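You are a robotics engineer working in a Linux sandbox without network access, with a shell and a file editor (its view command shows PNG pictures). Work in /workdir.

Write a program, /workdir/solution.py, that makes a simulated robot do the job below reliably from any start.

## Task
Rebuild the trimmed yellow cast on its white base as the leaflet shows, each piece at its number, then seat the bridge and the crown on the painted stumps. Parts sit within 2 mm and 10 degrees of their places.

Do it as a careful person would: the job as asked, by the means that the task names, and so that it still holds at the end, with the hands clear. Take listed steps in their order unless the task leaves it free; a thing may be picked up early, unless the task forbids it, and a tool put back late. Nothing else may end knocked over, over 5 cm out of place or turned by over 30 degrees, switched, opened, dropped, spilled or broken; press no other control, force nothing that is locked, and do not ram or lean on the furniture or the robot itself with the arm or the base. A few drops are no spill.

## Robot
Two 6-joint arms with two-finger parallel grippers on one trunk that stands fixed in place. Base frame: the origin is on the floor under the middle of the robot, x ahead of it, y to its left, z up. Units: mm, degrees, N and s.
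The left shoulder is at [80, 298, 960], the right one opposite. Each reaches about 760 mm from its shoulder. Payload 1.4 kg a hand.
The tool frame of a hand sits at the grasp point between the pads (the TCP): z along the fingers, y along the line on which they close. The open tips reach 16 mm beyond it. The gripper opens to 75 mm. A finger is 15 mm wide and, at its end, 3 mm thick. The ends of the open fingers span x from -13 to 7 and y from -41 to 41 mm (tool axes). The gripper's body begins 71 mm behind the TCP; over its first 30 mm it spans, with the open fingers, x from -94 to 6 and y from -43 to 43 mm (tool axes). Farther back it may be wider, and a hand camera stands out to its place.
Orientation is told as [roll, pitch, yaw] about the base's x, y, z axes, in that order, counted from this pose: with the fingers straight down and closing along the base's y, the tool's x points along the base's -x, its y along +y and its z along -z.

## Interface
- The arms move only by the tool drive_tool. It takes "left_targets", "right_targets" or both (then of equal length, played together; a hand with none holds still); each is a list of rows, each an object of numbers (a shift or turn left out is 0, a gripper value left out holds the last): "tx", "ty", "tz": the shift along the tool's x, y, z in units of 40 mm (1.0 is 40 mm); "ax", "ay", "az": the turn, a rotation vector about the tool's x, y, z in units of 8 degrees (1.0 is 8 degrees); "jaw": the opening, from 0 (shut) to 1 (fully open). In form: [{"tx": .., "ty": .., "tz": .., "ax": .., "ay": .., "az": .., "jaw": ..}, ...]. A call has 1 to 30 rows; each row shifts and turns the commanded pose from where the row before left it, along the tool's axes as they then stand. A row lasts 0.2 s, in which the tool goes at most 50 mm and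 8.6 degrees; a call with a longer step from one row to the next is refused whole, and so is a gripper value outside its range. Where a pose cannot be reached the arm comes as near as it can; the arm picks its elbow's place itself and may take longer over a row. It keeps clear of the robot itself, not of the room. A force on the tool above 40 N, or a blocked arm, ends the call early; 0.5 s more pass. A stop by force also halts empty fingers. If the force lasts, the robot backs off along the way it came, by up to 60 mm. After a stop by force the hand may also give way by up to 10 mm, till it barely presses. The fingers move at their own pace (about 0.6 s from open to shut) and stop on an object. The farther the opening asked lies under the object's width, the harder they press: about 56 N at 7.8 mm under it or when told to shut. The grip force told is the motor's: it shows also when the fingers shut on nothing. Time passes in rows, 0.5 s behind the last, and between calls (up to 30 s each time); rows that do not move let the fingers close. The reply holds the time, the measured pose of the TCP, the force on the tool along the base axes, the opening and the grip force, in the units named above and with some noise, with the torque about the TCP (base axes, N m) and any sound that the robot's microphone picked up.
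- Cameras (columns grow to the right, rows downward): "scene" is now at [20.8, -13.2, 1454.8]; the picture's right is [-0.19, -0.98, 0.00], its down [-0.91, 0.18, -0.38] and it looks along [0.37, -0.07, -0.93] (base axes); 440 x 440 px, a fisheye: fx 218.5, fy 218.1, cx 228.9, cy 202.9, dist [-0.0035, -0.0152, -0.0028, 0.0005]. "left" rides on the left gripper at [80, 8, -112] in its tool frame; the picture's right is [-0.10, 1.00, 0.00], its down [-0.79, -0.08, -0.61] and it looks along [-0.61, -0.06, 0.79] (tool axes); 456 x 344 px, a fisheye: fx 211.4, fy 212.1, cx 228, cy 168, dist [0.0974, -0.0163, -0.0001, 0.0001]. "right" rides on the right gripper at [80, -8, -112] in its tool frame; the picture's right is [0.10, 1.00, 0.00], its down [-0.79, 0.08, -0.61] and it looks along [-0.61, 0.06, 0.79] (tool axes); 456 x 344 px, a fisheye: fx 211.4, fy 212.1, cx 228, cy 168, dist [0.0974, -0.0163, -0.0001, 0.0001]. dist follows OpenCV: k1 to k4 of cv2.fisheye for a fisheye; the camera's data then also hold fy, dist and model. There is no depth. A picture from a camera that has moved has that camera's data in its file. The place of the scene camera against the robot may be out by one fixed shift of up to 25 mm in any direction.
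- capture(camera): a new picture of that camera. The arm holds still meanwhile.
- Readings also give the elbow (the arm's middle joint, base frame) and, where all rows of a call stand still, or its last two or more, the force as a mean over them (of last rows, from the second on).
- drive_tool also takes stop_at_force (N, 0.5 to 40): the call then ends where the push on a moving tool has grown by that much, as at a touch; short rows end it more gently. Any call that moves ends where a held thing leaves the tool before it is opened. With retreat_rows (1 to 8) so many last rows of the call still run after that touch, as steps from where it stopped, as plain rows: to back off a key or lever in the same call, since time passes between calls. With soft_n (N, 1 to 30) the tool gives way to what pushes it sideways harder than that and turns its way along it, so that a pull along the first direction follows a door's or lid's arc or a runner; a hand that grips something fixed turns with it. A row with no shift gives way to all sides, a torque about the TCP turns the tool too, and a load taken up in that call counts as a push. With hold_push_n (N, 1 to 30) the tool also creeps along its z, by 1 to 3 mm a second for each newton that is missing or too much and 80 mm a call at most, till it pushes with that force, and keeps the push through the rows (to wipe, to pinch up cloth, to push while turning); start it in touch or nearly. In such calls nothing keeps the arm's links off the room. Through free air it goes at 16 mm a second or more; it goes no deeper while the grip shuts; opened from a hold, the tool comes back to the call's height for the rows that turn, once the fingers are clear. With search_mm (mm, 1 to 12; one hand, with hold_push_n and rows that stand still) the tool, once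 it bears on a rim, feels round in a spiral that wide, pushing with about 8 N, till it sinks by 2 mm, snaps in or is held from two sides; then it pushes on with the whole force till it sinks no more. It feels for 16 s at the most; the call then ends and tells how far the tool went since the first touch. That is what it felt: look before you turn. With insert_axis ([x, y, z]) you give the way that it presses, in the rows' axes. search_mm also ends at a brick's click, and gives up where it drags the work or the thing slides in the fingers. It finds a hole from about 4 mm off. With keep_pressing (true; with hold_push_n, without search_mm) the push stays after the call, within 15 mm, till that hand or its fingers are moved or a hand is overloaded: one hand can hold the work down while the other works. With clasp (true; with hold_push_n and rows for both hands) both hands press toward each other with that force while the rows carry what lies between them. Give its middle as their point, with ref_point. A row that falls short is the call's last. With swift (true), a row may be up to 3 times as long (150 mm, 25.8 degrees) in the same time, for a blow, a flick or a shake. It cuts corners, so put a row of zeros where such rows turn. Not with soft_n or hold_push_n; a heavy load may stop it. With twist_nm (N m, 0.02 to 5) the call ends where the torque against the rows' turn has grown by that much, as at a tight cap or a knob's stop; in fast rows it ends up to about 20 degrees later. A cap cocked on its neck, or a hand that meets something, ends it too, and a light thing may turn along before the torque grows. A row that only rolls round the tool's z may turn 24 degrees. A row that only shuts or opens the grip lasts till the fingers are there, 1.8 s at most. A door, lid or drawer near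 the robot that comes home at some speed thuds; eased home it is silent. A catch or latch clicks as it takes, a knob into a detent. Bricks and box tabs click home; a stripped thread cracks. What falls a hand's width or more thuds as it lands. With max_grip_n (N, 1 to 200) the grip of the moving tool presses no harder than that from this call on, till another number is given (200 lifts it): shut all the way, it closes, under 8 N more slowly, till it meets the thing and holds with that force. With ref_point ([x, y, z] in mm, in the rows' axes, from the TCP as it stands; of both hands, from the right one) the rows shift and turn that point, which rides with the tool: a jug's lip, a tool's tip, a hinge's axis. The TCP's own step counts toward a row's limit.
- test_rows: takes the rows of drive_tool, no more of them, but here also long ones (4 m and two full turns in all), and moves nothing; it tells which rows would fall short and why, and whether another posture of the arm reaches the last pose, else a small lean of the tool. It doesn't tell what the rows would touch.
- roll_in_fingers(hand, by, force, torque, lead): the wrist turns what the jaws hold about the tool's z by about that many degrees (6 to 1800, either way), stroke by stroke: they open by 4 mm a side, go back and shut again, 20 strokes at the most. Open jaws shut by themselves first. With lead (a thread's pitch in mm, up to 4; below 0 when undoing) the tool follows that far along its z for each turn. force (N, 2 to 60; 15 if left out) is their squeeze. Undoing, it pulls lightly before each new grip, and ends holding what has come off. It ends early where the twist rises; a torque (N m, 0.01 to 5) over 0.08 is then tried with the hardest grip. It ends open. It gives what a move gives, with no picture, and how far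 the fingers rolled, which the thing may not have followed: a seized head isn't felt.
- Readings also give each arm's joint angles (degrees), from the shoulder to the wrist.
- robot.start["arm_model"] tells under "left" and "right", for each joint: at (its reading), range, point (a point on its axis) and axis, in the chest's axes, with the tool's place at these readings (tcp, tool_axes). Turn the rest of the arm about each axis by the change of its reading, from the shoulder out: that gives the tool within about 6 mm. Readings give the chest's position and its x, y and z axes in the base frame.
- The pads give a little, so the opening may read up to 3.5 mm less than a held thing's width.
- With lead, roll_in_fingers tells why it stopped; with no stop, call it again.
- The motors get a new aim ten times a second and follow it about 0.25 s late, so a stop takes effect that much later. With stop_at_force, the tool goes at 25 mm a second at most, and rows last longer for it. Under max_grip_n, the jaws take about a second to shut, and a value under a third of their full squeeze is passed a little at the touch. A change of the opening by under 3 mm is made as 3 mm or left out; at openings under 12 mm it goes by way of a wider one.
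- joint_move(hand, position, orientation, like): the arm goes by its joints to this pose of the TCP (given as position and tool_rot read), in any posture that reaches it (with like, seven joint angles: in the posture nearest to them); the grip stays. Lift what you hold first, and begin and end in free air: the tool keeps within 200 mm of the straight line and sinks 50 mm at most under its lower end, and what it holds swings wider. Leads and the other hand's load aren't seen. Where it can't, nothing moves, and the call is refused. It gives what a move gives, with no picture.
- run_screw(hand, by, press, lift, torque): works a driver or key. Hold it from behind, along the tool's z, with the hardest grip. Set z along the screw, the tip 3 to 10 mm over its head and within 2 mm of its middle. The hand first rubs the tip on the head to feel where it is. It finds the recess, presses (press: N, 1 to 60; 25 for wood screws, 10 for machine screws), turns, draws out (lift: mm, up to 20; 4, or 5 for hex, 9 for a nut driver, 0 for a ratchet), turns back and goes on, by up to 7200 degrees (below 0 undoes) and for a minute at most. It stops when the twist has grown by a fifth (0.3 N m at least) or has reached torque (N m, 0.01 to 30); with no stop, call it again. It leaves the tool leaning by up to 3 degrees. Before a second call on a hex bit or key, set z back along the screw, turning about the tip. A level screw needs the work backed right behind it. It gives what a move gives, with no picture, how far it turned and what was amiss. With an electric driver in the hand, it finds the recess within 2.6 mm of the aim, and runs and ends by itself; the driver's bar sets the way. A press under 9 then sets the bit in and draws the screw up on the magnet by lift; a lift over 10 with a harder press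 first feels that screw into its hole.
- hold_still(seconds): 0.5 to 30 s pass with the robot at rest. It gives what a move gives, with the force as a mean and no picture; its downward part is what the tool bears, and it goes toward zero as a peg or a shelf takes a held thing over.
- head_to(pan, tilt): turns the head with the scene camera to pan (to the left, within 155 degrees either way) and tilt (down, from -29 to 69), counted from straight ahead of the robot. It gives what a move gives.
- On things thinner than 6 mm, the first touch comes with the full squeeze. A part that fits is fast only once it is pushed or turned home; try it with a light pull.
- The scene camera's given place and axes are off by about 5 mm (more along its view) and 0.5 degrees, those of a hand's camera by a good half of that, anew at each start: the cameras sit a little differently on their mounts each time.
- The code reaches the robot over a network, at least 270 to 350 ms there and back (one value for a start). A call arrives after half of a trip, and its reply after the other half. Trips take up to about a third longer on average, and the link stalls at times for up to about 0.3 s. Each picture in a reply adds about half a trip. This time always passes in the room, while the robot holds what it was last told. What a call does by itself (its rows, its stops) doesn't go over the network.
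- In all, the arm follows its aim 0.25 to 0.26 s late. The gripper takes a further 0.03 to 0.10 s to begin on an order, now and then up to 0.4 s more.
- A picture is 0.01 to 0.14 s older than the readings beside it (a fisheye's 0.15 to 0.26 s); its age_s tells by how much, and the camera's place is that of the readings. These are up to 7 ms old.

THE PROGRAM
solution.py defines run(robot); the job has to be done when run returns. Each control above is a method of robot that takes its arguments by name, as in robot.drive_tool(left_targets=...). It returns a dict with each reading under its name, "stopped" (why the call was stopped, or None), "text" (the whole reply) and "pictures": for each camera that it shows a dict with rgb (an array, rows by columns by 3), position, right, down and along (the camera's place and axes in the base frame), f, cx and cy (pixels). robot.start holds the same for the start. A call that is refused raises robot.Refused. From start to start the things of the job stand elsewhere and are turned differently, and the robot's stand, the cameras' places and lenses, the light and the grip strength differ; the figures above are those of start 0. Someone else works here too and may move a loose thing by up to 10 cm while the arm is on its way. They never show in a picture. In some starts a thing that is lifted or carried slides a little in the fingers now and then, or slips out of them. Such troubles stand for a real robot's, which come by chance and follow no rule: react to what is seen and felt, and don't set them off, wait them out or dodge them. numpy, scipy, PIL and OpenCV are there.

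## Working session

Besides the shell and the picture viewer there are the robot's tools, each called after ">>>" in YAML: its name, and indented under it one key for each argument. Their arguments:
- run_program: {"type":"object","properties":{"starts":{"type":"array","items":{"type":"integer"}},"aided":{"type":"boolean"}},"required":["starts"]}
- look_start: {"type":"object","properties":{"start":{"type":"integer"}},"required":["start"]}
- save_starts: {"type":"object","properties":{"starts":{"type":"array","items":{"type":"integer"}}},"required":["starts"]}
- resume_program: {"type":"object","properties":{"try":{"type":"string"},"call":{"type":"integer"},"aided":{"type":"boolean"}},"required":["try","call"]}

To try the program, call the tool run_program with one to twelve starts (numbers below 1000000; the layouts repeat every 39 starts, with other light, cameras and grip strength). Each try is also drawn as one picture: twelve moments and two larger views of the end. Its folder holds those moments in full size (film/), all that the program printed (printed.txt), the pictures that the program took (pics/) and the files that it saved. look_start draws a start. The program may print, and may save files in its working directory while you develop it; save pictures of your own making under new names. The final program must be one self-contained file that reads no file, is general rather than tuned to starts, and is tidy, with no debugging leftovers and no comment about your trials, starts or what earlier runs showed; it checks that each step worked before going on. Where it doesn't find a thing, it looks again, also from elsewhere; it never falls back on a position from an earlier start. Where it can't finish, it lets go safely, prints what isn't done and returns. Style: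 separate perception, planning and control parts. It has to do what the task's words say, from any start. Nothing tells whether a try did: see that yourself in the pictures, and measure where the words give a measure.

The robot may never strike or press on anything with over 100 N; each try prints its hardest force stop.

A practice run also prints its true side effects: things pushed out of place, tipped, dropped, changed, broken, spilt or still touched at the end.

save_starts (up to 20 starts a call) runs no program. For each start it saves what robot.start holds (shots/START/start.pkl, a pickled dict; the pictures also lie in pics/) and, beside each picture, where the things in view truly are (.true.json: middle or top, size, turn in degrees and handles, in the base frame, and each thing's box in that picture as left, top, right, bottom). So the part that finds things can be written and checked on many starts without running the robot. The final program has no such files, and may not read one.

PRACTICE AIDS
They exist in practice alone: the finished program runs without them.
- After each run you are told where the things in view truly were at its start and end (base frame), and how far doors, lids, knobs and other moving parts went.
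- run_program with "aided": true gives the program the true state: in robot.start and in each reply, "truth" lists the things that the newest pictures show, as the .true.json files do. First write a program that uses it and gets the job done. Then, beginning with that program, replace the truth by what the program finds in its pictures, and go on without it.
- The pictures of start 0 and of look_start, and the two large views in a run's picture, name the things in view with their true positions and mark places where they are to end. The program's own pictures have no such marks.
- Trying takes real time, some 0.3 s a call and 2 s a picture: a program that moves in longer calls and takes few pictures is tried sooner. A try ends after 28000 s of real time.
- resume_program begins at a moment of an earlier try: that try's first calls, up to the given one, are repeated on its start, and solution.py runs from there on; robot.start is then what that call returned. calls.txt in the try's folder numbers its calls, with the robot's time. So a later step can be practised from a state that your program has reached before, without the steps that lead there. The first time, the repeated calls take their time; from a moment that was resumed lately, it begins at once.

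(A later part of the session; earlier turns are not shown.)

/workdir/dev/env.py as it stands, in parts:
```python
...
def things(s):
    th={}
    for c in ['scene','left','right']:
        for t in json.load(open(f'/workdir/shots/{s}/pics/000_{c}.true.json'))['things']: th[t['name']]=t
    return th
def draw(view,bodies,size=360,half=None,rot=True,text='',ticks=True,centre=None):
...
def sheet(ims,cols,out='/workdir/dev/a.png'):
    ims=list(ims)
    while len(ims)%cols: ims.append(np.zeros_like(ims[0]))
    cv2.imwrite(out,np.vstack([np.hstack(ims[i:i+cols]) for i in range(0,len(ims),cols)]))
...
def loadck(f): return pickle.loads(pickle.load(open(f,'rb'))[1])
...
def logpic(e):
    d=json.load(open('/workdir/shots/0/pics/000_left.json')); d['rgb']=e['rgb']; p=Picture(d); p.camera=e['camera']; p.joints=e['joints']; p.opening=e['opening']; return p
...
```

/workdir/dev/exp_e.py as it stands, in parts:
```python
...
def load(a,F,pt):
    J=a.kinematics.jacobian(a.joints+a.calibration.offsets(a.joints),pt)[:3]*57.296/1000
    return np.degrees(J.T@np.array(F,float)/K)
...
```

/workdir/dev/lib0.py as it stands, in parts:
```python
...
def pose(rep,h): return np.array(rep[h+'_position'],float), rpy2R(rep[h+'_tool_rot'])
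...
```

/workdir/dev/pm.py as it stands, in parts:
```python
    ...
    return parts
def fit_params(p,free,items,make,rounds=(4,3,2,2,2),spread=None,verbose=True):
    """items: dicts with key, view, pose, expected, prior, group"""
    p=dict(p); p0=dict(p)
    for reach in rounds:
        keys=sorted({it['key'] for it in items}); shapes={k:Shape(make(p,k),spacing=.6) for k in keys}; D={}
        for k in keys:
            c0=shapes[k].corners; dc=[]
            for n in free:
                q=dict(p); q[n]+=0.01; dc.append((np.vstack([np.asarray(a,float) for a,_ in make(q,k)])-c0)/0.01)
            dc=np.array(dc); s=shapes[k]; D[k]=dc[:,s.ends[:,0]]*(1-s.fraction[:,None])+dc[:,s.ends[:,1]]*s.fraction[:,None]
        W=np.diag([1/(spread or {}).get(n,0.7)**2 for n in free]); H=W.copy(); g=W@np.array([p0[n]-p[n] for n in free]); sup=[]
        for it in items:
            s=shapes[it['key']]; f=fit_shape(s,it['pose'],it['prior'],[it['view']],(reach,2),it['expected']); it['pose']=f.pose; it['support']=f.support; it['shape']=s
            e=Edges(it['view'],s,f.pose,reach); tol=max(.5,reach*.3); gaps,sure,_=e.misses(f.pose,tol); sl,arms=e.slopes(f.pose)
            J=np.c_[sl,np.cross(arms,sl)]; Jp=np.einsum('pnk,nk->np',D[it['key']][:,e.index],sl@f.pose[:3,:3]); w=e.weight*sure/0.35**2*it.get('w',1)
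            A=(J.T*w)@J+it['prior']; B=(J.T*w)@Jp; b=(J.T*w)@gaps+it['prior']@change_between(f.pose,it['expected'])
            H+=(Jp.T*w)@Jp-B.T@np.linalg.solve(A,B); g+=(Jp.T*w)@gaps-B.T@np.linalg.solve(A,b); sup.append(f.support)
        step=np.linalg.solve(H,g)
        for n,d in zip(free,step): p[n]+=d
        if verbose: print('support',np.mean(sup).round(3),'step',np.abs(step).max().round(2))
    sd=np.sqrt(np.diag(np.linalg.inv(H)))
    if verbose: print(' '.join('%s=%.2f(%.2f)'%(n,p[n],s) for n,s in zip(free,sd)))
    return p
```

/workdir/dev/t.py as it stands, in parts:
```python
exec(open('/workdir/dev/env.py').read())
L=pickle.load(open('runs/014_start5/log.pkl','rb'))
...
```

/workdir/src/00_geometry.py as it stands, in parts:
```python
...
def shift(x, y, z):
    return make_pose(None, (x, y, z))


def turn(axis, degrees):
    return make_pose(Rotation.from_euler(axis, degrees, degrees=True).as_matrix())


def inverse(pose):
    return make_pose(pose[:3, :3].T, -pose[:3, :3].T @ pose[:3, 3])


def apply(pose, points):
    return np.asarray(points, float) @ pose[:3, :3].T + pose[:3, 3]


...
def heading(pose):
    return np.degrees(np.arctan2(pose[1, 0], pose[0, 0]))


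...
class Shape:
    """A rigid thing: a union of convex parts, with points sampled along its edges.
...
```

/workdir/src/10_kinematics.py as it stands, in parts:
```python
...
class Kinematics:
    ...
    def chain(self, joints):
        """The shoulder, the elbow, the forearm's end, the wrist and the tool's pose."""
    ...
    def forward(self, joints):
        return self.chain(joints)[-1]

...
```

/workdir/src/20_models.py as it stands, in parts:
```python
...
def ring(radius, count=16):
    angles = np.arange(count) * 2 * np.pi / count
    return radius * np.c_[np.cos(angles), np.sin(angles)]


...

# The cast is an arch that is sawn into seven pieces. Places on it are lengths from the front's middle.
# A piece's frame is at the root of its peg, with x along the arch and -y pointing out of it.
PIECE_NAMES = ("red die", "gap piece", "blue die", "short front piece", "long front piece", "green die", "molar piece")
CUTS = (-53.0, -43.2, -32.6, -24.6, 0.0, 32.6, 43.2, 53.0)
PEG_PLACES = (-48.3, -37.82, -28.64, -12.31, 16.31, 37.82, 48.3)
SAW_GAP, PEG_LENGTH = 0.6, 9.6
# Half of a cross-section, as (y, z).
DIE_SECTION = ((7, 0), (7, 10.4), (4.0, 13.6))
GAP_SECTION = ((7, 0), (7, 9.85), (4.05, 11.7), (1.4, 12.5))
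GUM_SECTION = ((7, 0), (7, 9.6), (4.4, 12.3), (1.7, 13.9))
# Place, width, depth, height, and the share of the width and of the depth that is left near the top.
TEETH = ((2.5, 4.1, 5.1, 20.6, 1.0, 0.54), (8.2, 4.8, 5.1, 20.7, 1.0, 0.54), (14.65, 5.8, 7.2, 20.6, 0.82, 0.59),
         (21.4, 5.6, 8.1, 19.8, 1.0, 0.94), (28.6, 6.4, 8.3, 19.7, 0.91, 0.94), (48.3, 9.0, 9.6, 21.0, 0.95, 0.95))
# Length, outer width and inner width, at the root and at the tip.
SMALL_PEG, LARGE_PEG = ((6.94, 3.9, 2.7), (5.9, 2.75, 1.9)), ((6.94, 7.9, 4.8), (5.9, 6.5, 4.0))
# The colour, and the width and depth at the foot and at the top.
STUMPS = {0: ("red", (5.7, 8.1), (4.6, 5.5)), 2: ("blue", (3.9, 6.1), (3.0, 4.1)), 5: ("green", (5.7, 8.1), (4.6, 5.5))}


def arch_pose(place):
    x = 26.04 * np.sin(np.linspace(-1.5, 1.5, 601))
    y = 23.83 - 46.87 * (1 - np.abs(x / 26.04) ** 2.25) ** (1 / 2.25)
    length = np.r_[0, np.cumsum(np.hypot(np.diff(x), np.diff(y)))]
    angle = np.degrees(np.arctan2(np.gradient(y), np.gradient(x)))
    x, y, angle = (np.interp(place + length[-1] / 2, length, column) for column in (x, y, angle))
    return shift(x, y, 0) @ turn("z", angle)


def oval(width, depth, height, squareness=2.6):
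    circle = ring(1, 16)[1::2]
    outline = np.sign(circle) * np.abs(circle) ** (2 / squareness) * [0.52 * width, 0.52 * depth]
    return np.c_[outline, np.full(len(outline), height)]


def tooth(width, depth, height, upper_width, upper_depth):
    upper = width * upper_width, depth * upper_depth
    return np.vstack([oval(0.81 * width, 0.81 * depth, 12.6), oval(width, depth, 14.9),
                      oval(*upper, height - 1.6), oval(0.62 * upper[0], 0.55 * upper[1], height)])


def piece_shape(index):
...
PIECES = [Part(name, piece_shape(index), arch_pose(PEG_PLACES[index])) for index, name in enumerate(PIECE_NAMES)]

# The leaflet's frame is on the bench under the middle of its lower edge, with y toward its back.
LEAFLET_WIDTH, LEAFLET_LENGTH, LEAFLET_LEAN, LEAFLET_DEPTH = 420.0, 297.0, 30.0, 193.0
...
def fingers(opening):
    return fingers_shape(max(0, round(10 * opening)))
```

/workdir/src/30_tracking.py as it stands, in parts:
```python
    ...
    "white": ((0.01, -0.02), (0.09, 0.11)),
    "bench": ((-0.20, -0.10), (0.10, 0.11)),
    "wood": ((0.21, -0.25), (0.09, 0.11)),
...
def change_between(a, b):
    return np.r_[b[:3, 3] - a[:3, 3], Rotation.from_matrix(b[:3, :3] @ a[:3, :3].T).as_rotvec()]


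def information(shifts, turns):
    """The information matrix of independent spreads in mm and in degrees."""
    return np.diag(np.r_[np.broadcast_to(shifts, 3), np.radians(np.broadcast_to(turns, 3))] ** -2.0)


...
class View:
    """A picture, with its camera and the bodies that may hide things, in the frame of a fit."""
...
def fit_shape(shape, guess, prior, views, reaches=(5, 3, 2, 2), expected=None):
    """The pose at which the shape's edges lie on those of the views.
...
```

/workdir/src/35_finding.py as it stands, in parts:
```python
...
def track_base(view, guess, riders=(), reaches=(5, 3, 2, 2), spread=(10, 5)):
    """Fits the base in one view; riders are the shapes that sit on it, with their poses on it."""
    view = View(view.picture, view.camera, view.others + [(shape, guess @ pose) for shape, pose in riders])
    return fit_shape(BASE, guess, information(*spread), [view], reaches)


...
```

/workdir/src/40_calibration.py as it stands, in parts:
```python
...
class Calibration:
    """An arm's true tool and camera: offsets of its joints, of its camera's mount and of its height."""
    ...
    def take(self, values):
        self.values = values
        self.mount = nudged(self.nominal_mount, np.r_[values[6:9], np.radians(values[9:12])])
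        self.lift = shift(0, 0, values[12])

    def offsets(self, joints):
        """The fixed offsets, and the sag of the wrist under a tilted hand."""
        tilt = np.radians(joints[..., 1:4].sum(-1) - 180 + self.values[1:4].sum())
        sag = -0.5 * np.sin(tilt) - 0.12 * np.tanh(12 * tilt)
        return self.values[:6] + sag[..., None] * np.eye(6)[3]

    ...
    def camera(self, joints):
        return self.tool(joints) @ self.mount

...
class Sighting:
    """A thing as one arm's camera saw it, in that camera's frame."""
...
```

View /workdir/dev/a.png

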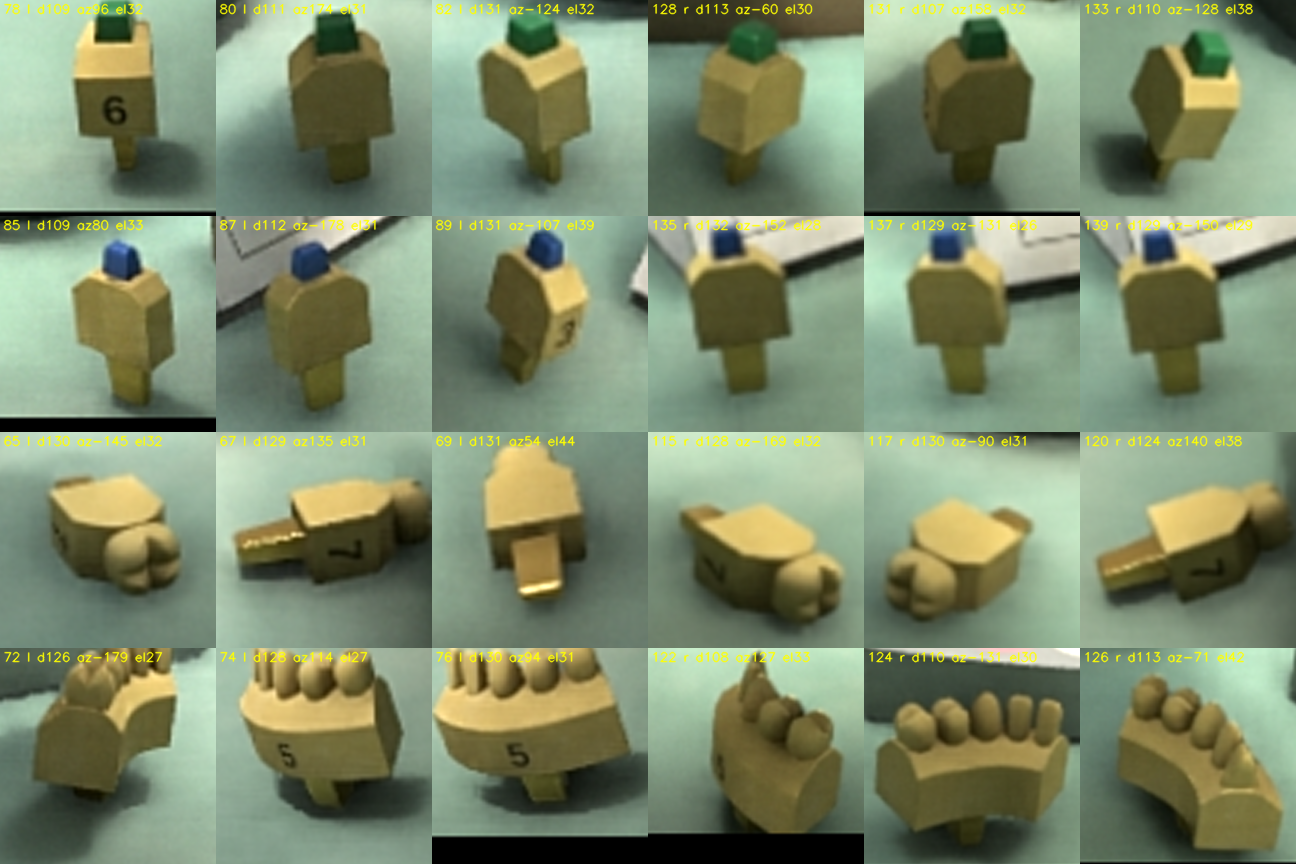

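```bash
cd /workdir && python - <<'EOF'
import re
s=open('src/30_tracking.py').read()
s=s.replace('''    "bench": ((''','''    "porcelain": ((0.05, -0.10), (0.10, 0.15)),
    "bench": ((''')
open('src/30_tracking.py','w').write(s)
EOF
cat > dev/fit2.py <<'EOF'
exec(open('/workdir/dev/env.py').read())
src=open('/workdir/dev/pm.py').read(); exec(src[src.index('def fit_params'):])
L=[e for e in pickle.load(open('runs/020_start5/log.pkl','rb')) if e.get('kind')=='pic']
def trap(l,wo,wi,z,y0=0): return np.array([(sx*w/2,y0+sy*l/2,z) for sy,w in((-1,wo),(1,wi)) for sx in(-1,1)])
def ov(w,d,z,sq=2.6,n=12):
    c=ring(1,2*n)[1::2]; return np.c_[np.sign(c)*np.abs(c)**(2/sq)*[.51*w,.51*d],np.full(n,z)]
def cap(p,k):
    g=lambda n:p[k+n]
    return np.vstack([trap(g('l'),g('wo'),g('wi'),g('z0')) if k!='p' else ov(g('wo'),g('l'),g('z0'),2),ov(g('w'),g('d'),g('zb')),ov(g('w2'),g('d2'),g('h')-2),ov(g('w3'),g('d3'),g('h'))])
def post(p,k): return np.vstack([trap(p[k+'pl'],p[k+'pwo'],p[k+'pwi'],z) for z in(-p['ph'],0.5)])
def make(p,key):
    if key=='crown': return [(cap(p,'c'),'porcelain'),(post(p,'c'),'porcelain')]
    own=inverse(arch_pose(-37.82)); A=lambda s:own@arch_pose(s)
    return [(apply(A(-48.3),cap(p,'m')),'porcelain'),(apply(A(p['ps']),cap(p,'p')),'porcelain'),(apply(A(-28.64),cap(p,'b')),'porcelain'),(apply(A(-48.3),post(p,'m')),'porcelain'),(apply(A(-28.64),post(p,'b')),'porcelain')]
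p=dict(ph=7.5,ps=-37.82)
for k,v in dict(c=(8.5,7.5,6.5,0,9.8,10.4,4.5,9.6,10,6.5,7,9,6.3,6.2,4.2),m=(8.5,7.5,6.5,0,9.3,10,4.5,9,9.5,6.5,7,9,6,5.8,4),p=(5,5,5,1,9.8,10.4,4.5,9.6,10,6.5,7,9,0,0,0),b=(6.5,5,4.5,0,6.6,8.6,4.5,6.2,8,3.5,5,9,4.5,3.6,2.6)).items():
    p.update({k+n:x for n,x in zip('l wo wi z0 w d zb w2 d2 w3 d3 h pl pwo pwi'.split(),v)})
items=[]
for e in L:
    if e['part'] in('bridge','crown'):
        pic=logpic(e); key=e['part']; G=shift(*(e['target']+[0,0,-4]))@turn('z',-45)
        if key=='bridge': G=G@shift(1.2,-.5,0)
        v=View(pic,pic.camera); sh=Shape(make(p,key),spacing=.6); best=None
        for dx,dy in itertools.product((-3,0,3),repeat=2):
            g=G.copy(); g[:3,3]+=pic.camera[:3,0]*dx+pic.camera[:3,1]*dy
            f=fit_shape(sh,g,information(3,(.7,.7,1.5)),[v],(7,5,3,2),G)
            if best is None or f.support>best.support: best=f
        print(e['call'],round(best.support,2),change_between(G,best.pose)[:3])
        items.append(dict(key=key,view=v,pose=best.pose,expected=G,prior=information(2.5,(.7,.7,1.5))))
free=[n for n in p if n not in('cz0','mz0','ppl','ppwo','ppwi','pwi')]
p=fit_params(p,free,items,make,(3,3,2,2,2,2))
pickle.dump(p,open('dev/p_crown.pkl','wb'))
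for it in items: print(it['key'],round(it['support'],2),it['pose'][:3,3],round(heading(it['pose']),1))
sheet([draw(it['view'],[(it['shape'],it['pose'])],260) for it in items],5)
EOF
python dev/fit2.py
```

```text
41 0.62 [-2.59 -1.97 -0.98]
43 0.55 [-1.41 -0.24 -0.25]
45 0.56 [-1.05  1.39  0.16]
47 0.69 [-2.33 -1.3   0.44]
50 0.66 [-2.17  2.45 -1.65]
53 0.52 [-2.25 -8.09 -0.25]
55 0.6 [ 5.78  1.49 -1.25]
57 0.65 [ 0.82 -3.29  0.78]
59 0.73 [ 2.64  2.51 -0.56]
62 0.57 [ -2.77 -11.92  -2.27]
92 0.52 [-0.72  2.39  1.73]
94 0.59 [-2.87  2.71  2.06]
97 0.59 [-1.74  1.42  2.45]
99 0.48 [-0.89  6.66 -1.4 ]
101 0.67 [-3.61  4.07 -2.58]
104 0.84 [ 1.65 -4.49 -2.67]
106 0.54 [ 4.01  2.09 -3.51]
108 0.58 [-1.81  9.06 -7.35]
111 0.71 [ 1.75 -4.2  -2.41]
113 0.58 [ 6.69  4.92 -6.68]
support 0.608 step 0.71
support 0.672 step 0.6
support 0.701 step 0.58
support 0.714 step 0.55
support 0.725 step 0.34
support 0.732 step 0.85
ph=7.57(0.04) ps=-37.74(0.02) cl=7.75(0.08) cwo=7.34(0.09) cwi=7.88(0.11) cw=9.75(0.10) cd=10.43(0.10) czb=3.00(0.19) cw2=9.89(0.08) cd2=10.21(0.09) cw3=8.55(0.11) cd3=8.23(0.14) ch=7.45(0.08) cpl=5.72(0.06) cpwo=4.90(0.05) cpwi=4.84(0.08) ml=8.30(0.08) mwo=7.37(0.07) mwi=7.31(0.12) mw=9.09(0.13) md=10.27(0.10) mzb=2.71(0.25) mw2=9.57(0.06) md2=9.96(0.09) mw3=7.80(0.12) md3=8.03(0.14) mh=7.41(0.06) mpl=5.51(0.07) mpwo=5.07(0.06) mpwi=5.00(0.07) pl=4.70(0.61) pwo=5.43(0.54) pz0=1.36(0.15) pw=10.41(0.08) pd=10.50(0.08) pzb=2.95(0.05) pw2=10.60(0.08) pd2=10.08(0.08) pw3=8.39(0.13) pd3=7.69(0.15) bl=6.33(0.11) bwo=4.73(0.11) bwi=4.81(0.14) bz0=-0.35(0.07) bw=6.60(0.11) bd=8.48(0.12) bzb=3.44(0.29) bw2=6.80(0.08) bd2=8.00(0.10) bw3=4.44(0.13) bd3=6.42(0.13) bh=7.72(0.07) bpl=4.38(0.06) bpwo=2.74(0.05) bpwi=2.77(0.07)
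bridge 0.76 [410.3  208.75 762.21] -42.8
bridge 0.66 [410.83 209.53 762.85] -42.4
bridge 0.75 [411.86 211.72 762.55] -42.7
bridge 0.75 [410.64 208.58 763.01] -43.1
bridge 0.77 [410.77 211.56 761.74] -43.2
crown 0.73 [560.79  13.79 763.32] -43.5
crown 0.77 [563.53  19.62 764.01] -42.0
crown 0.79 [563.45  16.98 763.79] -44.4
crown 0.81 [563.46  20.25 763.84] -44.0
crown 0.75 [561.07  14.47 763.74] -43.2
bridge 0.64 [411.9  212.09 764.49] -43.2
bridge 0.72 [409.73 212.69 764.64] -43.2
bridge 0.68 [411.98 211.34 764.53] -43.2
bridge 0.64 [411.82 215.81 761.69] -42.0
bridge 0.71 [410.62 211.76 763.05] -43.1
crown 0.87 [564.15  15.9  760.46] -44.1
crown 0.66 [566.74  22.12 759.12] -43.9
crown 0.71 [561.95  21.67 758.72] -43.7
crown 0.81 [563.82  16.41 761.02] -42.8
crown 0.66 [565.43  20.87 758.49] -45.2
```

View /workdir/dev/a.png

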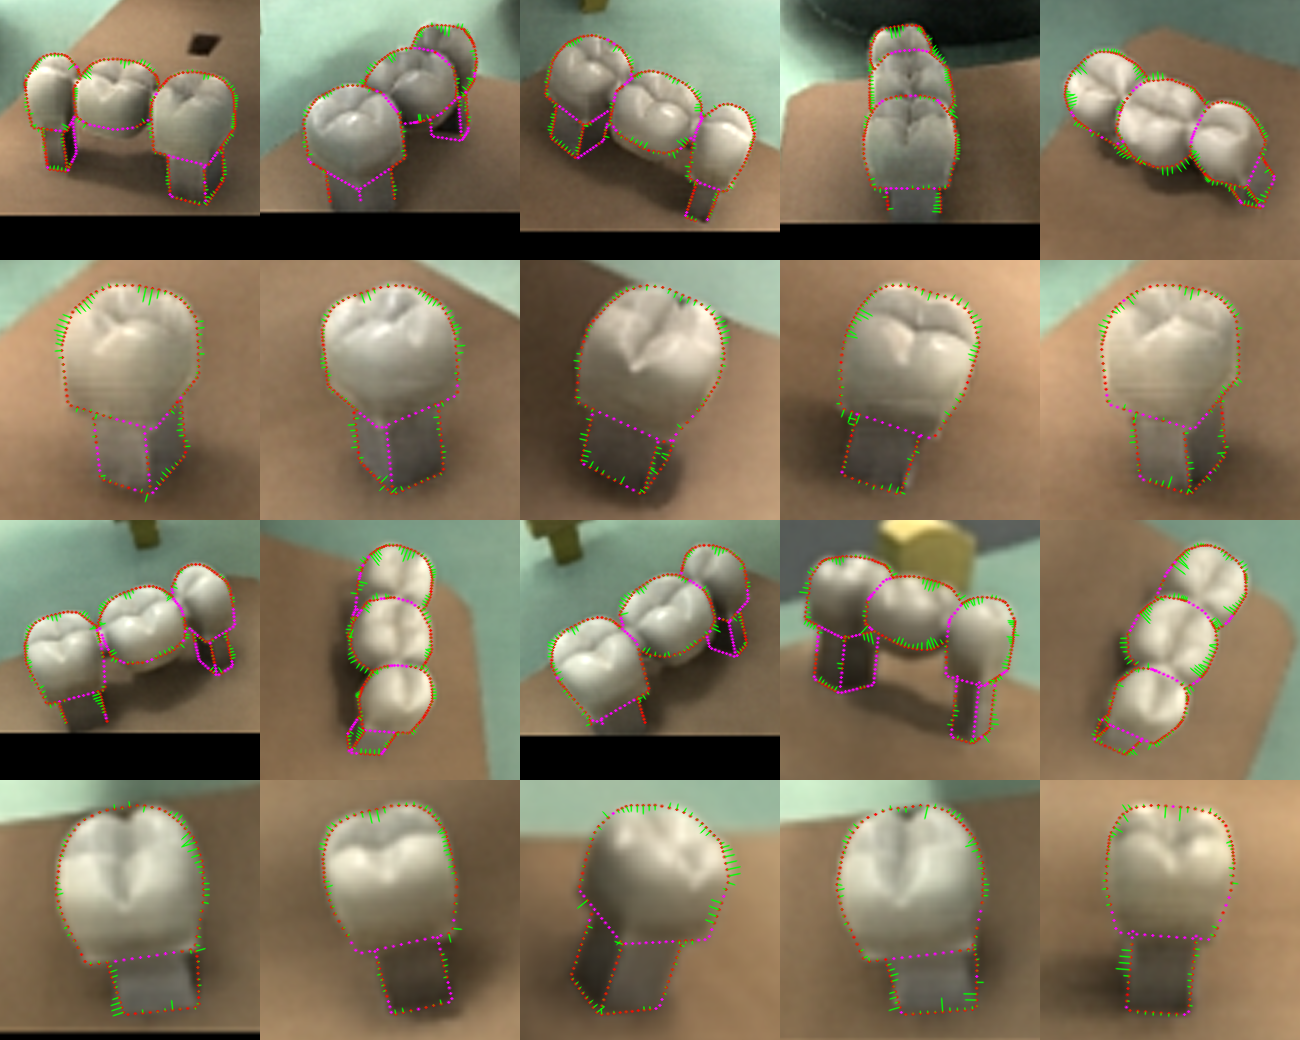

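```bash
cd /workdir && cat > dev/fit3.py <<'EOF'
exec(open('/workdir/dev/env.py').read())
src=open('/workdir/dev/pm.py').read(); exec(src[src.index('def fit_params'):])
L=[e for e in pickle.load(open('runs/020_start5/log.pkl','rb')) if e.get('kind')=='pic']
def trap(l,wo,wi,z,y0=0): return np.array([(sx*w/2,y0+sy*l/2,z) for sy,w in((-1,wo),(1,wi)) for sx in(-1,1)])
def ov(w,d,z,sq=2.6,n=12):
    c=ring(1,2*n)[1::2]; return np.c_[np.sign(c)*np.abs(c)**(2/sq)*[.51*w,.51*d],np.full(n,z)]
IDX=dict(green=5,blue=2,molar=6,long=4)
def make(p,key):
    i=IDX[key]; parts=[(q,m) for q,m in zip(PIECES[i].shape.parts,PIECES[i].shape.materials)]
    own=inverse(arch_pose(PEG_PLACES[i]))
    def body(sec,a,b): return np.vstack([apply(own@arch_pose(s),[(0,sg*y,z) for y,z in sec for sg in(-1,1)]) for s in(a,b)])
    small=np.vstack([trap(p['pl'],p['pwo'],p['pwi'],.3),trap(p['tl'],p['two'],p['twi'],-p['peg'])])
    if key in('green','blue'):
        k=key[0]; a,b=(p['c1'],p['c2']) if k=='g' else (-p['c1b'],-p['c0'])
        return [(body([(p['half'],0),(p['half'],p['side']),(p['topw'],p['top'])],a,b),'yellow'),(small,'yellow'),
            (np.vstack([trap(p[k+'d0'],p[k+'w0'],p[k+'w0'],p['top']-.05),trap(p[k+'d1'],p[k+'w1'],p[k+'w1'],p['sh']-.6),trap(p[k+'d2'],p[k+'w2'],p[k+'w2'],p['sh'])]),key)]
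    if key=='molar':
        return [(body([(p['half'],0),(p['half'],p['ms']),(p['mw1'],p['mz1']),(p['mw2'],p['mz2'])],p['c2m'],p['c3']),'yellow'),(small,'yellow'),
          (np.vstack([ov(p['w0'],p['d0'],12.6),ov(p['w'],p['d'],p['zb']),ov(p['w2'],p['d2'],p['h']-2),ov(p['w3'],p['d3'],p['h'])]),'yellow')]
    parts[-1]=(np.vstack([trap(p['Pl'],p['Pwo'],p['Pwi'],.3),trap(p['Tl'],p['Two'],p['Twi'],-p['peg'])]),'yellow'); return parts
p=dict(pl=6.94,pwo=3.9,pwi=2.7,tl=5.9,two=2.75,twi=1.9,peg=9.6,c1=32.9,c2=42.9,c1b=32.3,c0=24.9,half=7,side=10.4,topw=4,top=13.6,sh=18.2,
 gd0=6,gw0=5.4,gd1=5,gw1=4.4,gd2=4.2,gw2=3.6,bd0=4.6,bw0=3.3,bd1=3.8,bw1=2.6,bd2=3,bw2=2,ms=9.6,mw1=4.4,mz1=12.3,mw2=1.7,mz2=13.5,c2m=43.5,c3=52.7,w0=7.3,d0=7.8,w=9.3,d=10,zb=16,w2=9.3,d2=9.9,w3=7.8,d3=8,h=21,
 Pl=6.94,Pwo=7.9,Pwi=4.8,Tl=5.9,Two=6.5,Twi=4)
th=things(5); items=[]
for e in L:
    if e['part'] in IDX:
        pic=logpic(e); key=e['part']; part=PIECES[IDX[key]]; t=th[part.name]; c=part.shape.corners; cen=shift(*-(c.min(0)+c.max(0))/2)
        Gs=[shift(*e['target'])@turn('z',t['yaw'])@cen] if key!='molar' else [shift(*e['target'])@turn('z',y)@turn('y',s)@cen for y in(144,) for s in(94,-94)]+[shift(*e['target'])@turn('z',y)@turn('y',s)@cen for y in(-36,54,-126) for s in(94,-94)]
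        v=View(pic,pic.camera); sh=Shape(make(p,key),spacing=.6); best=None
        for G in Gs:
          for dx,dy in itertools.product((-3,0,3),repeat=2):
            g=G.copy(); g[:3,3]+=pic.camera[:3,0]*dx+pic.camera[:3,1]*dy
            f=fit_shape(sh,g,information(3,(1,1,2) if key!='molar' else 3),[v],(7,5,3,2),G)
            if best is None or f.support>best.support: best=f; GG=G
        print(e['call'],key,round(best.support,2),change_between(GG,best.pose)[:3],best.pose[2,:3],heading(best.pose@turn('z',90)).round())
        items.append(dict(key=key,view=v,pose=best.pose,expected=GG,prior=information(2.5,(1,1,2) if key!='molar' else 3)))
p=fit_params(p,list(p),items,make,(3,3,2,2,2,2))
pickle.dump(p,open('dev/p_die.pkl','wb'))
items.sort(key=lambda it:it['key'])
sheet([draw(it['view'],[(it['shape'],it['pose'])],216) for it in items],6)
EOF
python dev/fit3.py
```

```text
65 molar 0.82 [0.44 0.44 2.01] [-1.   -0.02  0.04] -33.0
67 molar 0.82 [ 0.23 -2.74 -0.69] [1.   0.01 0.05] 146.0
69 molar 0.87 [-1.45 -2.9   1.58] [ 1.   -0.02 -0.08] 146.0
72 long 0.87 [-1.31  0.28  7.45] [ 0.02 -0.02  1.  ] -113.0
74 long 0.84 [-0.41 -0.79  6.34] [-0.01 -0.01  1.  ] -114.0
76 long 0.81 [-0.28 -2.84  6.04] [-0.03 -0.01  1.  ] -113.0
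78 green 0.88 [-2.2  -1.37  2.81] [-0.    0.02  1.  ] -94.0
80 green 0.85 [-2.   -2.85  1.91] [-0.02  0.03  1.  ] -98.0
82 green 0.87 [0.01 0.28 1.18] [0.   0.01 1.  ] -92.0
85 blue 0.92 [-3.24 -2.35 -2.63] [0.02 0.01 1.  ] 125.0
87 blue 0.79 [ 0.07  1.23 -0.72] [-0.01  0.02  1.  ] 125.0
89 blue 0.88 [-0.06  6.52 -2.45] [-0.02 -0.01  1.  ] 124.0
115 molar 0.75 [ 2.43  0.8  -4.62] [-1.    0.02  0.02] -35.0
117 molar 0.84 [-1.37  2.01 -4.23] [0.99 0.12 0.03] 149.0
120 molar 0.78 [ 1.12 -2.41 -3.06] [-1.    0.01  0.03] -36.0
122 long 0.89 [-0.34 -2.6  -0.27] [ 0.   -0.03  1.  ] -114.0
124 long 0.82 [ 0.16 -2.05 -3.36] [0.   0.05 1.  ] -113.0
126 long 0.88 [ 3.06 -2.8  -0.95] [-0.04 -0.03  1.  ] -115.0
128 green 0.88 [-3.2   2.98 -2.26] [-0.02  0.04  1.  ] -94.0
131 green 0.77 [-0.52 -0.6   0.73] [-0.02  0.01  1.  ] -95.0
133 green 0.83 [ 0.3   1.66 -1.92] [0.01 0.01 1.  ] -93.0
135 blue 0.78 [0.46 3.17 1.63] [-0.02  0.01  1.  ] 124.0
137 blue 0.71 [1.19 4.39 0.1 ] [-0.02  0.02  1.  ] 124.0
139 blue 0.74 [0.2  3.11 1.22] [-0.02  0.01  1.  ] 125.0
support 0.822 step 0.94
support 0.851 step 0.65
support 0.859 step 0.75
support 0.862 step 0.3
support 0.861 step 0.42
support 0.862 step 0.25
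pl=7.25(0.11) pwo=3.58(0.17) pwi=3.08(0.17) tl=5.72(0.07) two=2.47(0.10) twi=1.83(0.10) peg=9.88(0.05) c1=32.84(0.04) c2=42.84(0.04) c1b=32.06(0.05) c0=25.11(0.06) half=6.95(0.03) side=10.40(0.06) topw=3.38(0.04) top=13.24(0.07) sh=17.64(0.09) gd0=5.86(0.16) gw0=5.58(0.16) gd1=5.41(0.12) gw1=4.46(0.12) gd2=3.84(0.14) gw2=4.16(0.12) bd0=5.15(0.20) bw0=3.32(0.31) bd1=4.23(0.16) bw1=2.71(0.26) bd2=3.62(0.18) bw2=2.10(0.17) ms=10.35(0.11) mw1=4.59(0.43) mz1=12.79(0.40) mw2=2.56(0.28) mz2=14.29(0.13) c2m=43.80(0.05) c3=52.81(0.05) w0=6.98(0.57) d0=8.13(0.50) w=9.23(0.39) d=9.67(0.34) zb=15.63(0.49) w2=10.16(0.18) d2=9.92(0.15) w3=7.14(0.21) d3=7.01(0.25) h=20.08(0.13) Pl=5.85(0.38) Pwo=7.88(0.38) Pwi=5.14(0.38) Tl=3.39(0.15) Two=6.58(0.18) Twi=4.22(0.19)
```

View /workdir/dev/a.png

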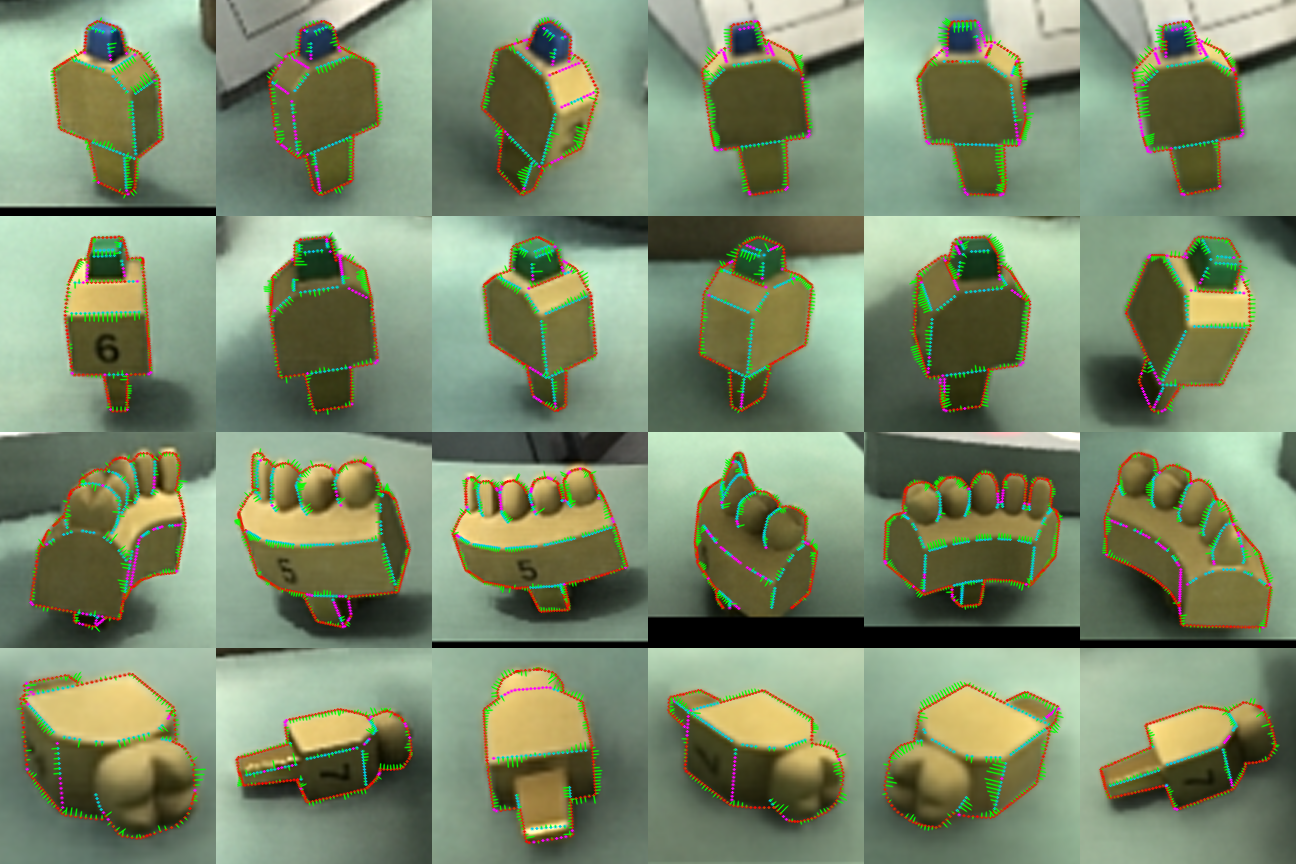

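```bash
cd /workdir && python - <<'EOF'
s=open('src/20_models.py').read()
a=s.index("# The cast is an arch"); b=s.index("# The leaflet's frame")
new='''# The cast is an arch that is sawn into seven pieces. Places on it are lengths from the front's middle.
# A piece's frame is at the root of its peg, with x along the arch and -y pointing out of it.
PIECE_NAMES = ("red die", "gap piece", "blue die", "short front piece", "long front piece", "green die", "molar piece")
CUTS = (-53.1, -43.25, -32.5, -24.65, 0.0, 32.5, 43.25, 53.1)
PEG_PLACES = (-48.3, -37.82, -28.64, -12.31, 16.31, 37.82, 48.3)
SAW_GAP, PEG_LENGTH, STUMP_FOOT, STUMP_HEIGHT = 0.7, 9.8, 13.3, 4.6
# Half of a cross-section, as (y, z).
DIE_SECTION = ((7, 0), (7, 10.4), (3.5, STUMP_FOOT))
GAP_SECTION = ((7, 0), (7, 9.85), (4.05, 11.7), (1.4, 12.5))
GUM_SECTION = ((7, 0), (7, 9.9), (4.5, 12.5), (2.0, 14.0))
# Place, width, depth, height, and the share of the width and of the depth that is left near the top.
TEETH = ((2.5, 4.1, 5.1, 20.6, 1.0, 0.54), (8.2, 4.8, 5.1, 20.7, 1.0, 0.54), (14.65, 5.8, 7.2, 20.6, 0.82, 0.59),
         (21.4, 5.6, 8.1, 19.8, 1.0, 0.94), (28.6, 6.4, 8.3, 19.7, 0.91, 0.94), (48.3, 9.3, 9.7, 20.4, 1.0, 0.98))
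# Length, outer width and inner width, at the root and at the tip.
SMALL_PEG, LARGE_PEG = ((7.1, 3.8, 2.8), (5.8, 2.6, 1.85)), ((7.1, 7.9, 4.9), (5.6, 6.5, 4.1))
# The colour, and the width and depth at the foot and at the top.
STUMPS = {0: ("red", (5.5, 6.0), (4.2, 4.8)), 2: ("blue", (3.3, 5.1), (2.4, 3.9)), 5: ("green", (5.5, 6.0), (4.2, 4.8))}
# The porcelain teeth, by the piece that they sit on: width, depth and height of the rim and of three rings.
CAPS = {0: ((7.3, 8.2, 0), (9.2, 10.3, 2.8), (9.5, 10.0, 5.5), (7.7, 7.9, 7.6)),
        1: ((5.4, 4.9, 1.2), (10.3, 10.5, 3.0), (10.5, 10.1, 5.6), (8.3, 7.7, 7.7)),
        2: ((4.8, 6.3, 0), (6.6, 8.5, 3.4), (6.8, 8.0, 5.7), (4.4, 6.4, 7.8)),
        5: ((7.6, 7.9, 0), (9.8, 10.4, 3.0), (9.9, 10.2, 5.5), (8.4, 8.2, 7.6))}
# The racks: a board, and the height at which the porcelain sits on its posts.
RACK_SIZE, RACK_TOP, POST_HEIGHT = (48.0, 190.0), 14.8, 7.5


def arch_pose(place):
    x = 26.04 * np.sin(np.linspace(-1.5, 1.5, 601))
    y = 23.83 - 46.87 * (1 - np.abs(x / 26.04) ** 2.25) ** (1 / 2.25)
    length = np.r_[0, np.cumsum(np.hypot(np.diff(x), np.diff(y)))]
    angle = np.degrees(np.arctan2(np.gradient(y), np.gradient(x)))
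    x, y, angle = (np.interp(place + length[-1] / 2, length, column) for column in (x, y, angle))
    return shift(x, y, 0) @ turn("z", angle)


def oval(width, depth, height, corners=8):
    circle = ring(1, 2 * corners)[1::2]
    outline = np.sign(circle) * np.abs(circle) ** 0.77 * [width, depth] * (0.49 + 0.24 / corners)
    return np.c_[outline, np.full(corners, height)]


def oblong(width, depth, height):
    return np.array([(x * width / 2, y * depth / 2, height) for x, y in ((-1, -1), (1, -1), (1, 1), (-1, 1))])


def tooth(width, depth, height, upper_width, upper_depth):
    upper = width * upper_width, depth * upper_depth
    return np.vstack([oval(0.8 * width, 0.8 * depth, 12.6), oval(width, depth, 15.1),
                      oval(*upper, height - 1.7), oval(0.65 * upper[0], 0.6 * upper[1], height)])


def piece_shape(index):
    own = inverse(arch_pose(PEG_PLACES[index]))
    start, end = CUTS[index] + SAW_GAP / 2, CUTS[index + 1] - SAW_GAP / 2
    teeth = [(side * place, size) for place, *size in TEETH for side in (-1, 1)
             if start < side * place < end and index not in STUMPS]
    half = DIE_SECTION if index in STUMPS else GUM_SECTION if teeth else GAP_SECTION
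    section = [(0, side * y, z) for y, z in half for side in (-1, 1)]
    slices = [apply(own @ arch_pose(place), section) for place in np.linspace(start, end, max(1, len(teeth)) + 1)]
    parts = [(np.vstack(pair), "yellow") for pair in zip(slices, slices[1:])]
    parts += [(apply(own @ arch_pose(place), tooth(*size)), "yellow") for place, size in teeth]
    peg = zip(LARGE_PEG if len(teeth) > 1 else SMALL_PEG, (0.3, -PEG_LENGTH))
    parts.append(([(side * width / 2, y * length / 2, z) for (length, outer, inner), z in peg
                   for y, width in ((-1, outer), (1, inner)) for side in (-1, 1)], "yellow"))
    if index in STUMPS:
        colour, foot, top = STUMPS[index]
        parts.append((np.vstack([oblong(*foot, STUMP_FOOT - 0.1), oblong(*top, STUMP_FOOT + STUMP_HEIGHT)]), colour))
    return Shape(parts)


def porcelain_shape(middle, indices):
    """Porcelain teeth in the frame of the middle one, which is at the level of their rims."""
    parts = []
    for index in indices:
        rim, *rings = CAPS[index]
        points = np.vstack([oblong(*rim) if index in STUMPS else oval(*rim)] + [oval(*size, 12) for size in rings])
        parts.append((apply(inverse(arch_pose(PEG_PLACES[middle])) @ arch_pose(PEG_PLACES[index]), points), "porcelain"))
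    return Shape(parts)


@dataclass(eq=False)
class Part:
    """A thing to be placed: its seat in the base's frame, and how high over that it enters."""
    name: str
    shape: Shape
    seat: np.ndarray
    entry: float
    material: str


PIECES = [Part(name, piece_shape(index), arch_pose(PEG_PLACES[index]), PEG_LENGTH, "yellow")
          for index, name in enumerate(PIECE_NAMES)]
BRIDGE, CROWN = (Part(name, porcelain_shape(middle, indices), PIECES[middle].seat @ shift(0, 0, STUMP_FOOT), STUMP_HEIGHT, "porcelain")
                 for name, middle, indices in (("bridge", 1, (0, 1, 2)), ("crown", 5, (5,))))

'''
open('/tmp/new_models.py','w').write(s[:a]+new+s[b:])
EOF
cp -r src /tmp/src_old && cp /tmp/new_models.py src/20_models.py && cat > dev/cal2.py <<'EOF'
exec(open('/workdir/dev/env.py').read())
w,th=loadck('runs/014_start5/ck_cal.pkl')
L=[e for e in pickle.load(open('runs/020_start5/log.pkl','rb')) if e.get('kind')=='pic']
cal={a.hand:a.calibration for a in w.arms}
data=[]
for a,p in w.pictures:
    v=View(p,p.camera,[(fingers(p.opening),p.camera@inverse(a.calibration.mount))]); f=track_base(v,w.room.base)
    if f.support>.75: data.append((a.hand,'base',Sighting(a.calibration,v,f),f.pose))
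PART=dict(green=PIECES[5],blue=PIECES[2],long=PIECES[4],bridge=BRIDGE,crown=CROWN)
for e in L:
    if e['part'] in PART:
        pic=logpic(e); key=e['part']; part=PART[key]; c=part.shape.corners
        if key in('bridge','crown'): G=shift(*(e['target']+[0,0,-3.5]))@turn('z',-43)@shift(1.2*(key=='bridge'),0,0)
        else: G=shift(*e['target'])@turn('z',th[part.name]['yaw']+2)@shift(*-(c.min(0)+c.max(0))/2)
        v=View(pic,pic.camera); best=None
        for dx,dy in itertools.product((-3,0,3),repeat=2):
            g=G.copy(); g[:3,3]+=pic.camera[:3,0]*dx+pic.camera[:3,1]*dy
            f=fit_shape(part.shape,g,information(5,(3,3,4)),[v],(7,5,3,2),G)
            if best is None or f.support>best.support: best=f
        data.append((e['hand'],key,Sighting(cal[e['hand']],v,best,(.6,1.0)),best.pose)); print(key,round(best.support,2),end='; ')
pickle.dump([(h,k,s.joints,s.pose,s.weight,P) for h,k,s,P in data],open('dev/cal2.pkl','wb'))
print(w.room.base[:3,3],heading(w.room.base),[c.values for c in cal.values()])
EOF
python dev/cal2.py; cat > dev/cal3.py <<'EOF'
exec(open('/workdir/dev/env.py').read())
w,th=loadck('runs/014_start5/ck_cal.pkl'); D=pickle.load(open('dev/cal2.pkl','rb'))
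cal={a.hand:a.calibration for a in w.arms}; names=['base','green','blue','long','bridge','crown']
Z=dict(base=794,green=749.8,blue=749.8,long=749.8,bridge=762.3,crown=762.3)
def cam(h,v,q,extra):
    c=cal[h]; c.take(v[:13]); qq=q+c.offsets(q)
    if extra:
        sh,el,end,wr,T=c.kinematics.chain(qq); r=lambda a,b:np.hypot(*(a-c.kinematics.root)[:2])-np.hypot(*(b-c.kinematics.root)[:2])
        qq=qq+np.array([0,v[13]*(r(wr,sh)-350)/200,v[14]*(r(wr,el)-230)/200,v[15]*np.sin(np.radians(qq[1:4].sum()-180)),v[16]*np.sin(np.radians(qq[4]-90)),0])+v[17:23]*(q-[0,40,70,50,90,0])/50
        return shift(v[23],v[24],0)@c.lift@c.kinematics.forward(qq)@c.mount
    return c.lift@c.kinematics.forward(qq)@c.mount
for use,extra in((['base'],0),(names,0),(names,1),(names,2),(names,3)):
    SP=np.r_[Calibration.SPREAD,[.6]*4 if extra else [1e-3]*4,[.5 if extra==3 else 1e-3]*6,[2 if extra>1 else 1e-3]*2]
    x0=np.r_[np.concatenate([[*P[:2,3],heading(P)] for P in [[d[5] for d in D if d[1]==n][0] for n in names]]),np.zeros(2*len(SP))]
    def miss(x):
        V=dict(zip(('left','right'),x[18:].reshape(2,-1))); out=[]
        for h,k,q,pose,W,_ in D:
            i=names.index(k); P=shift(x[3*i],x[3*i+1],Z[k])@turn('z',x[3*i+2]); out.append(change_between(inverse(cam(h,V[h],q,extra))@P,pose))
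        return out,V
    def res(x):
        m,V=miss(x); r=[d[4]@e*(1 if d[1] in use else 1e-3) for d,e in zip(D,m)]
        for h in V: cal[h].take(V[h][:13]); r+=[V[h]/SP,cal[h].fingers.miss(cal[h].mount,np.eye(4))]
        return np.concatenate(r)
    x=least_squares(res,x0,method='lm').x; m,V=miss(x); m=np.array(m)
    print(use[-1],extra,'chi',np.sqrt((res(x)**2).mean()).round(2))
    for n in names: k=[d[1]==n for d in D]; print('   ',n,np.sqrt((m[k]**2).mean(0))*[1,1,1,57,57,57],x[3*names.index(n):][:3])
    for h in V: print(V[h])
EOF
python dev/cal3.py
```

```text
Traceback (most recent call last):
  File "/workdir/dev/cal2.py", line 6, in <module>
    for a,p in w.pictures:
               ^^^^^^^^^^
TypeError: 'NoneType' object is not iterable
Traceback (most recent call last):
  File "/workdir/dev/cal3.py", line 2, in <module>
    w,th=loadck('runs/014_start5/ck_cal.pkl'); D=pickle.load(open('dev/cal2.pkl','rb'))
                                                             ~~~~^^^^^^^^^^^^^^^^^^^^^
FileNotFoundError: [Errno 2] No such file or directory: 'dev/cal2.pkl'
```

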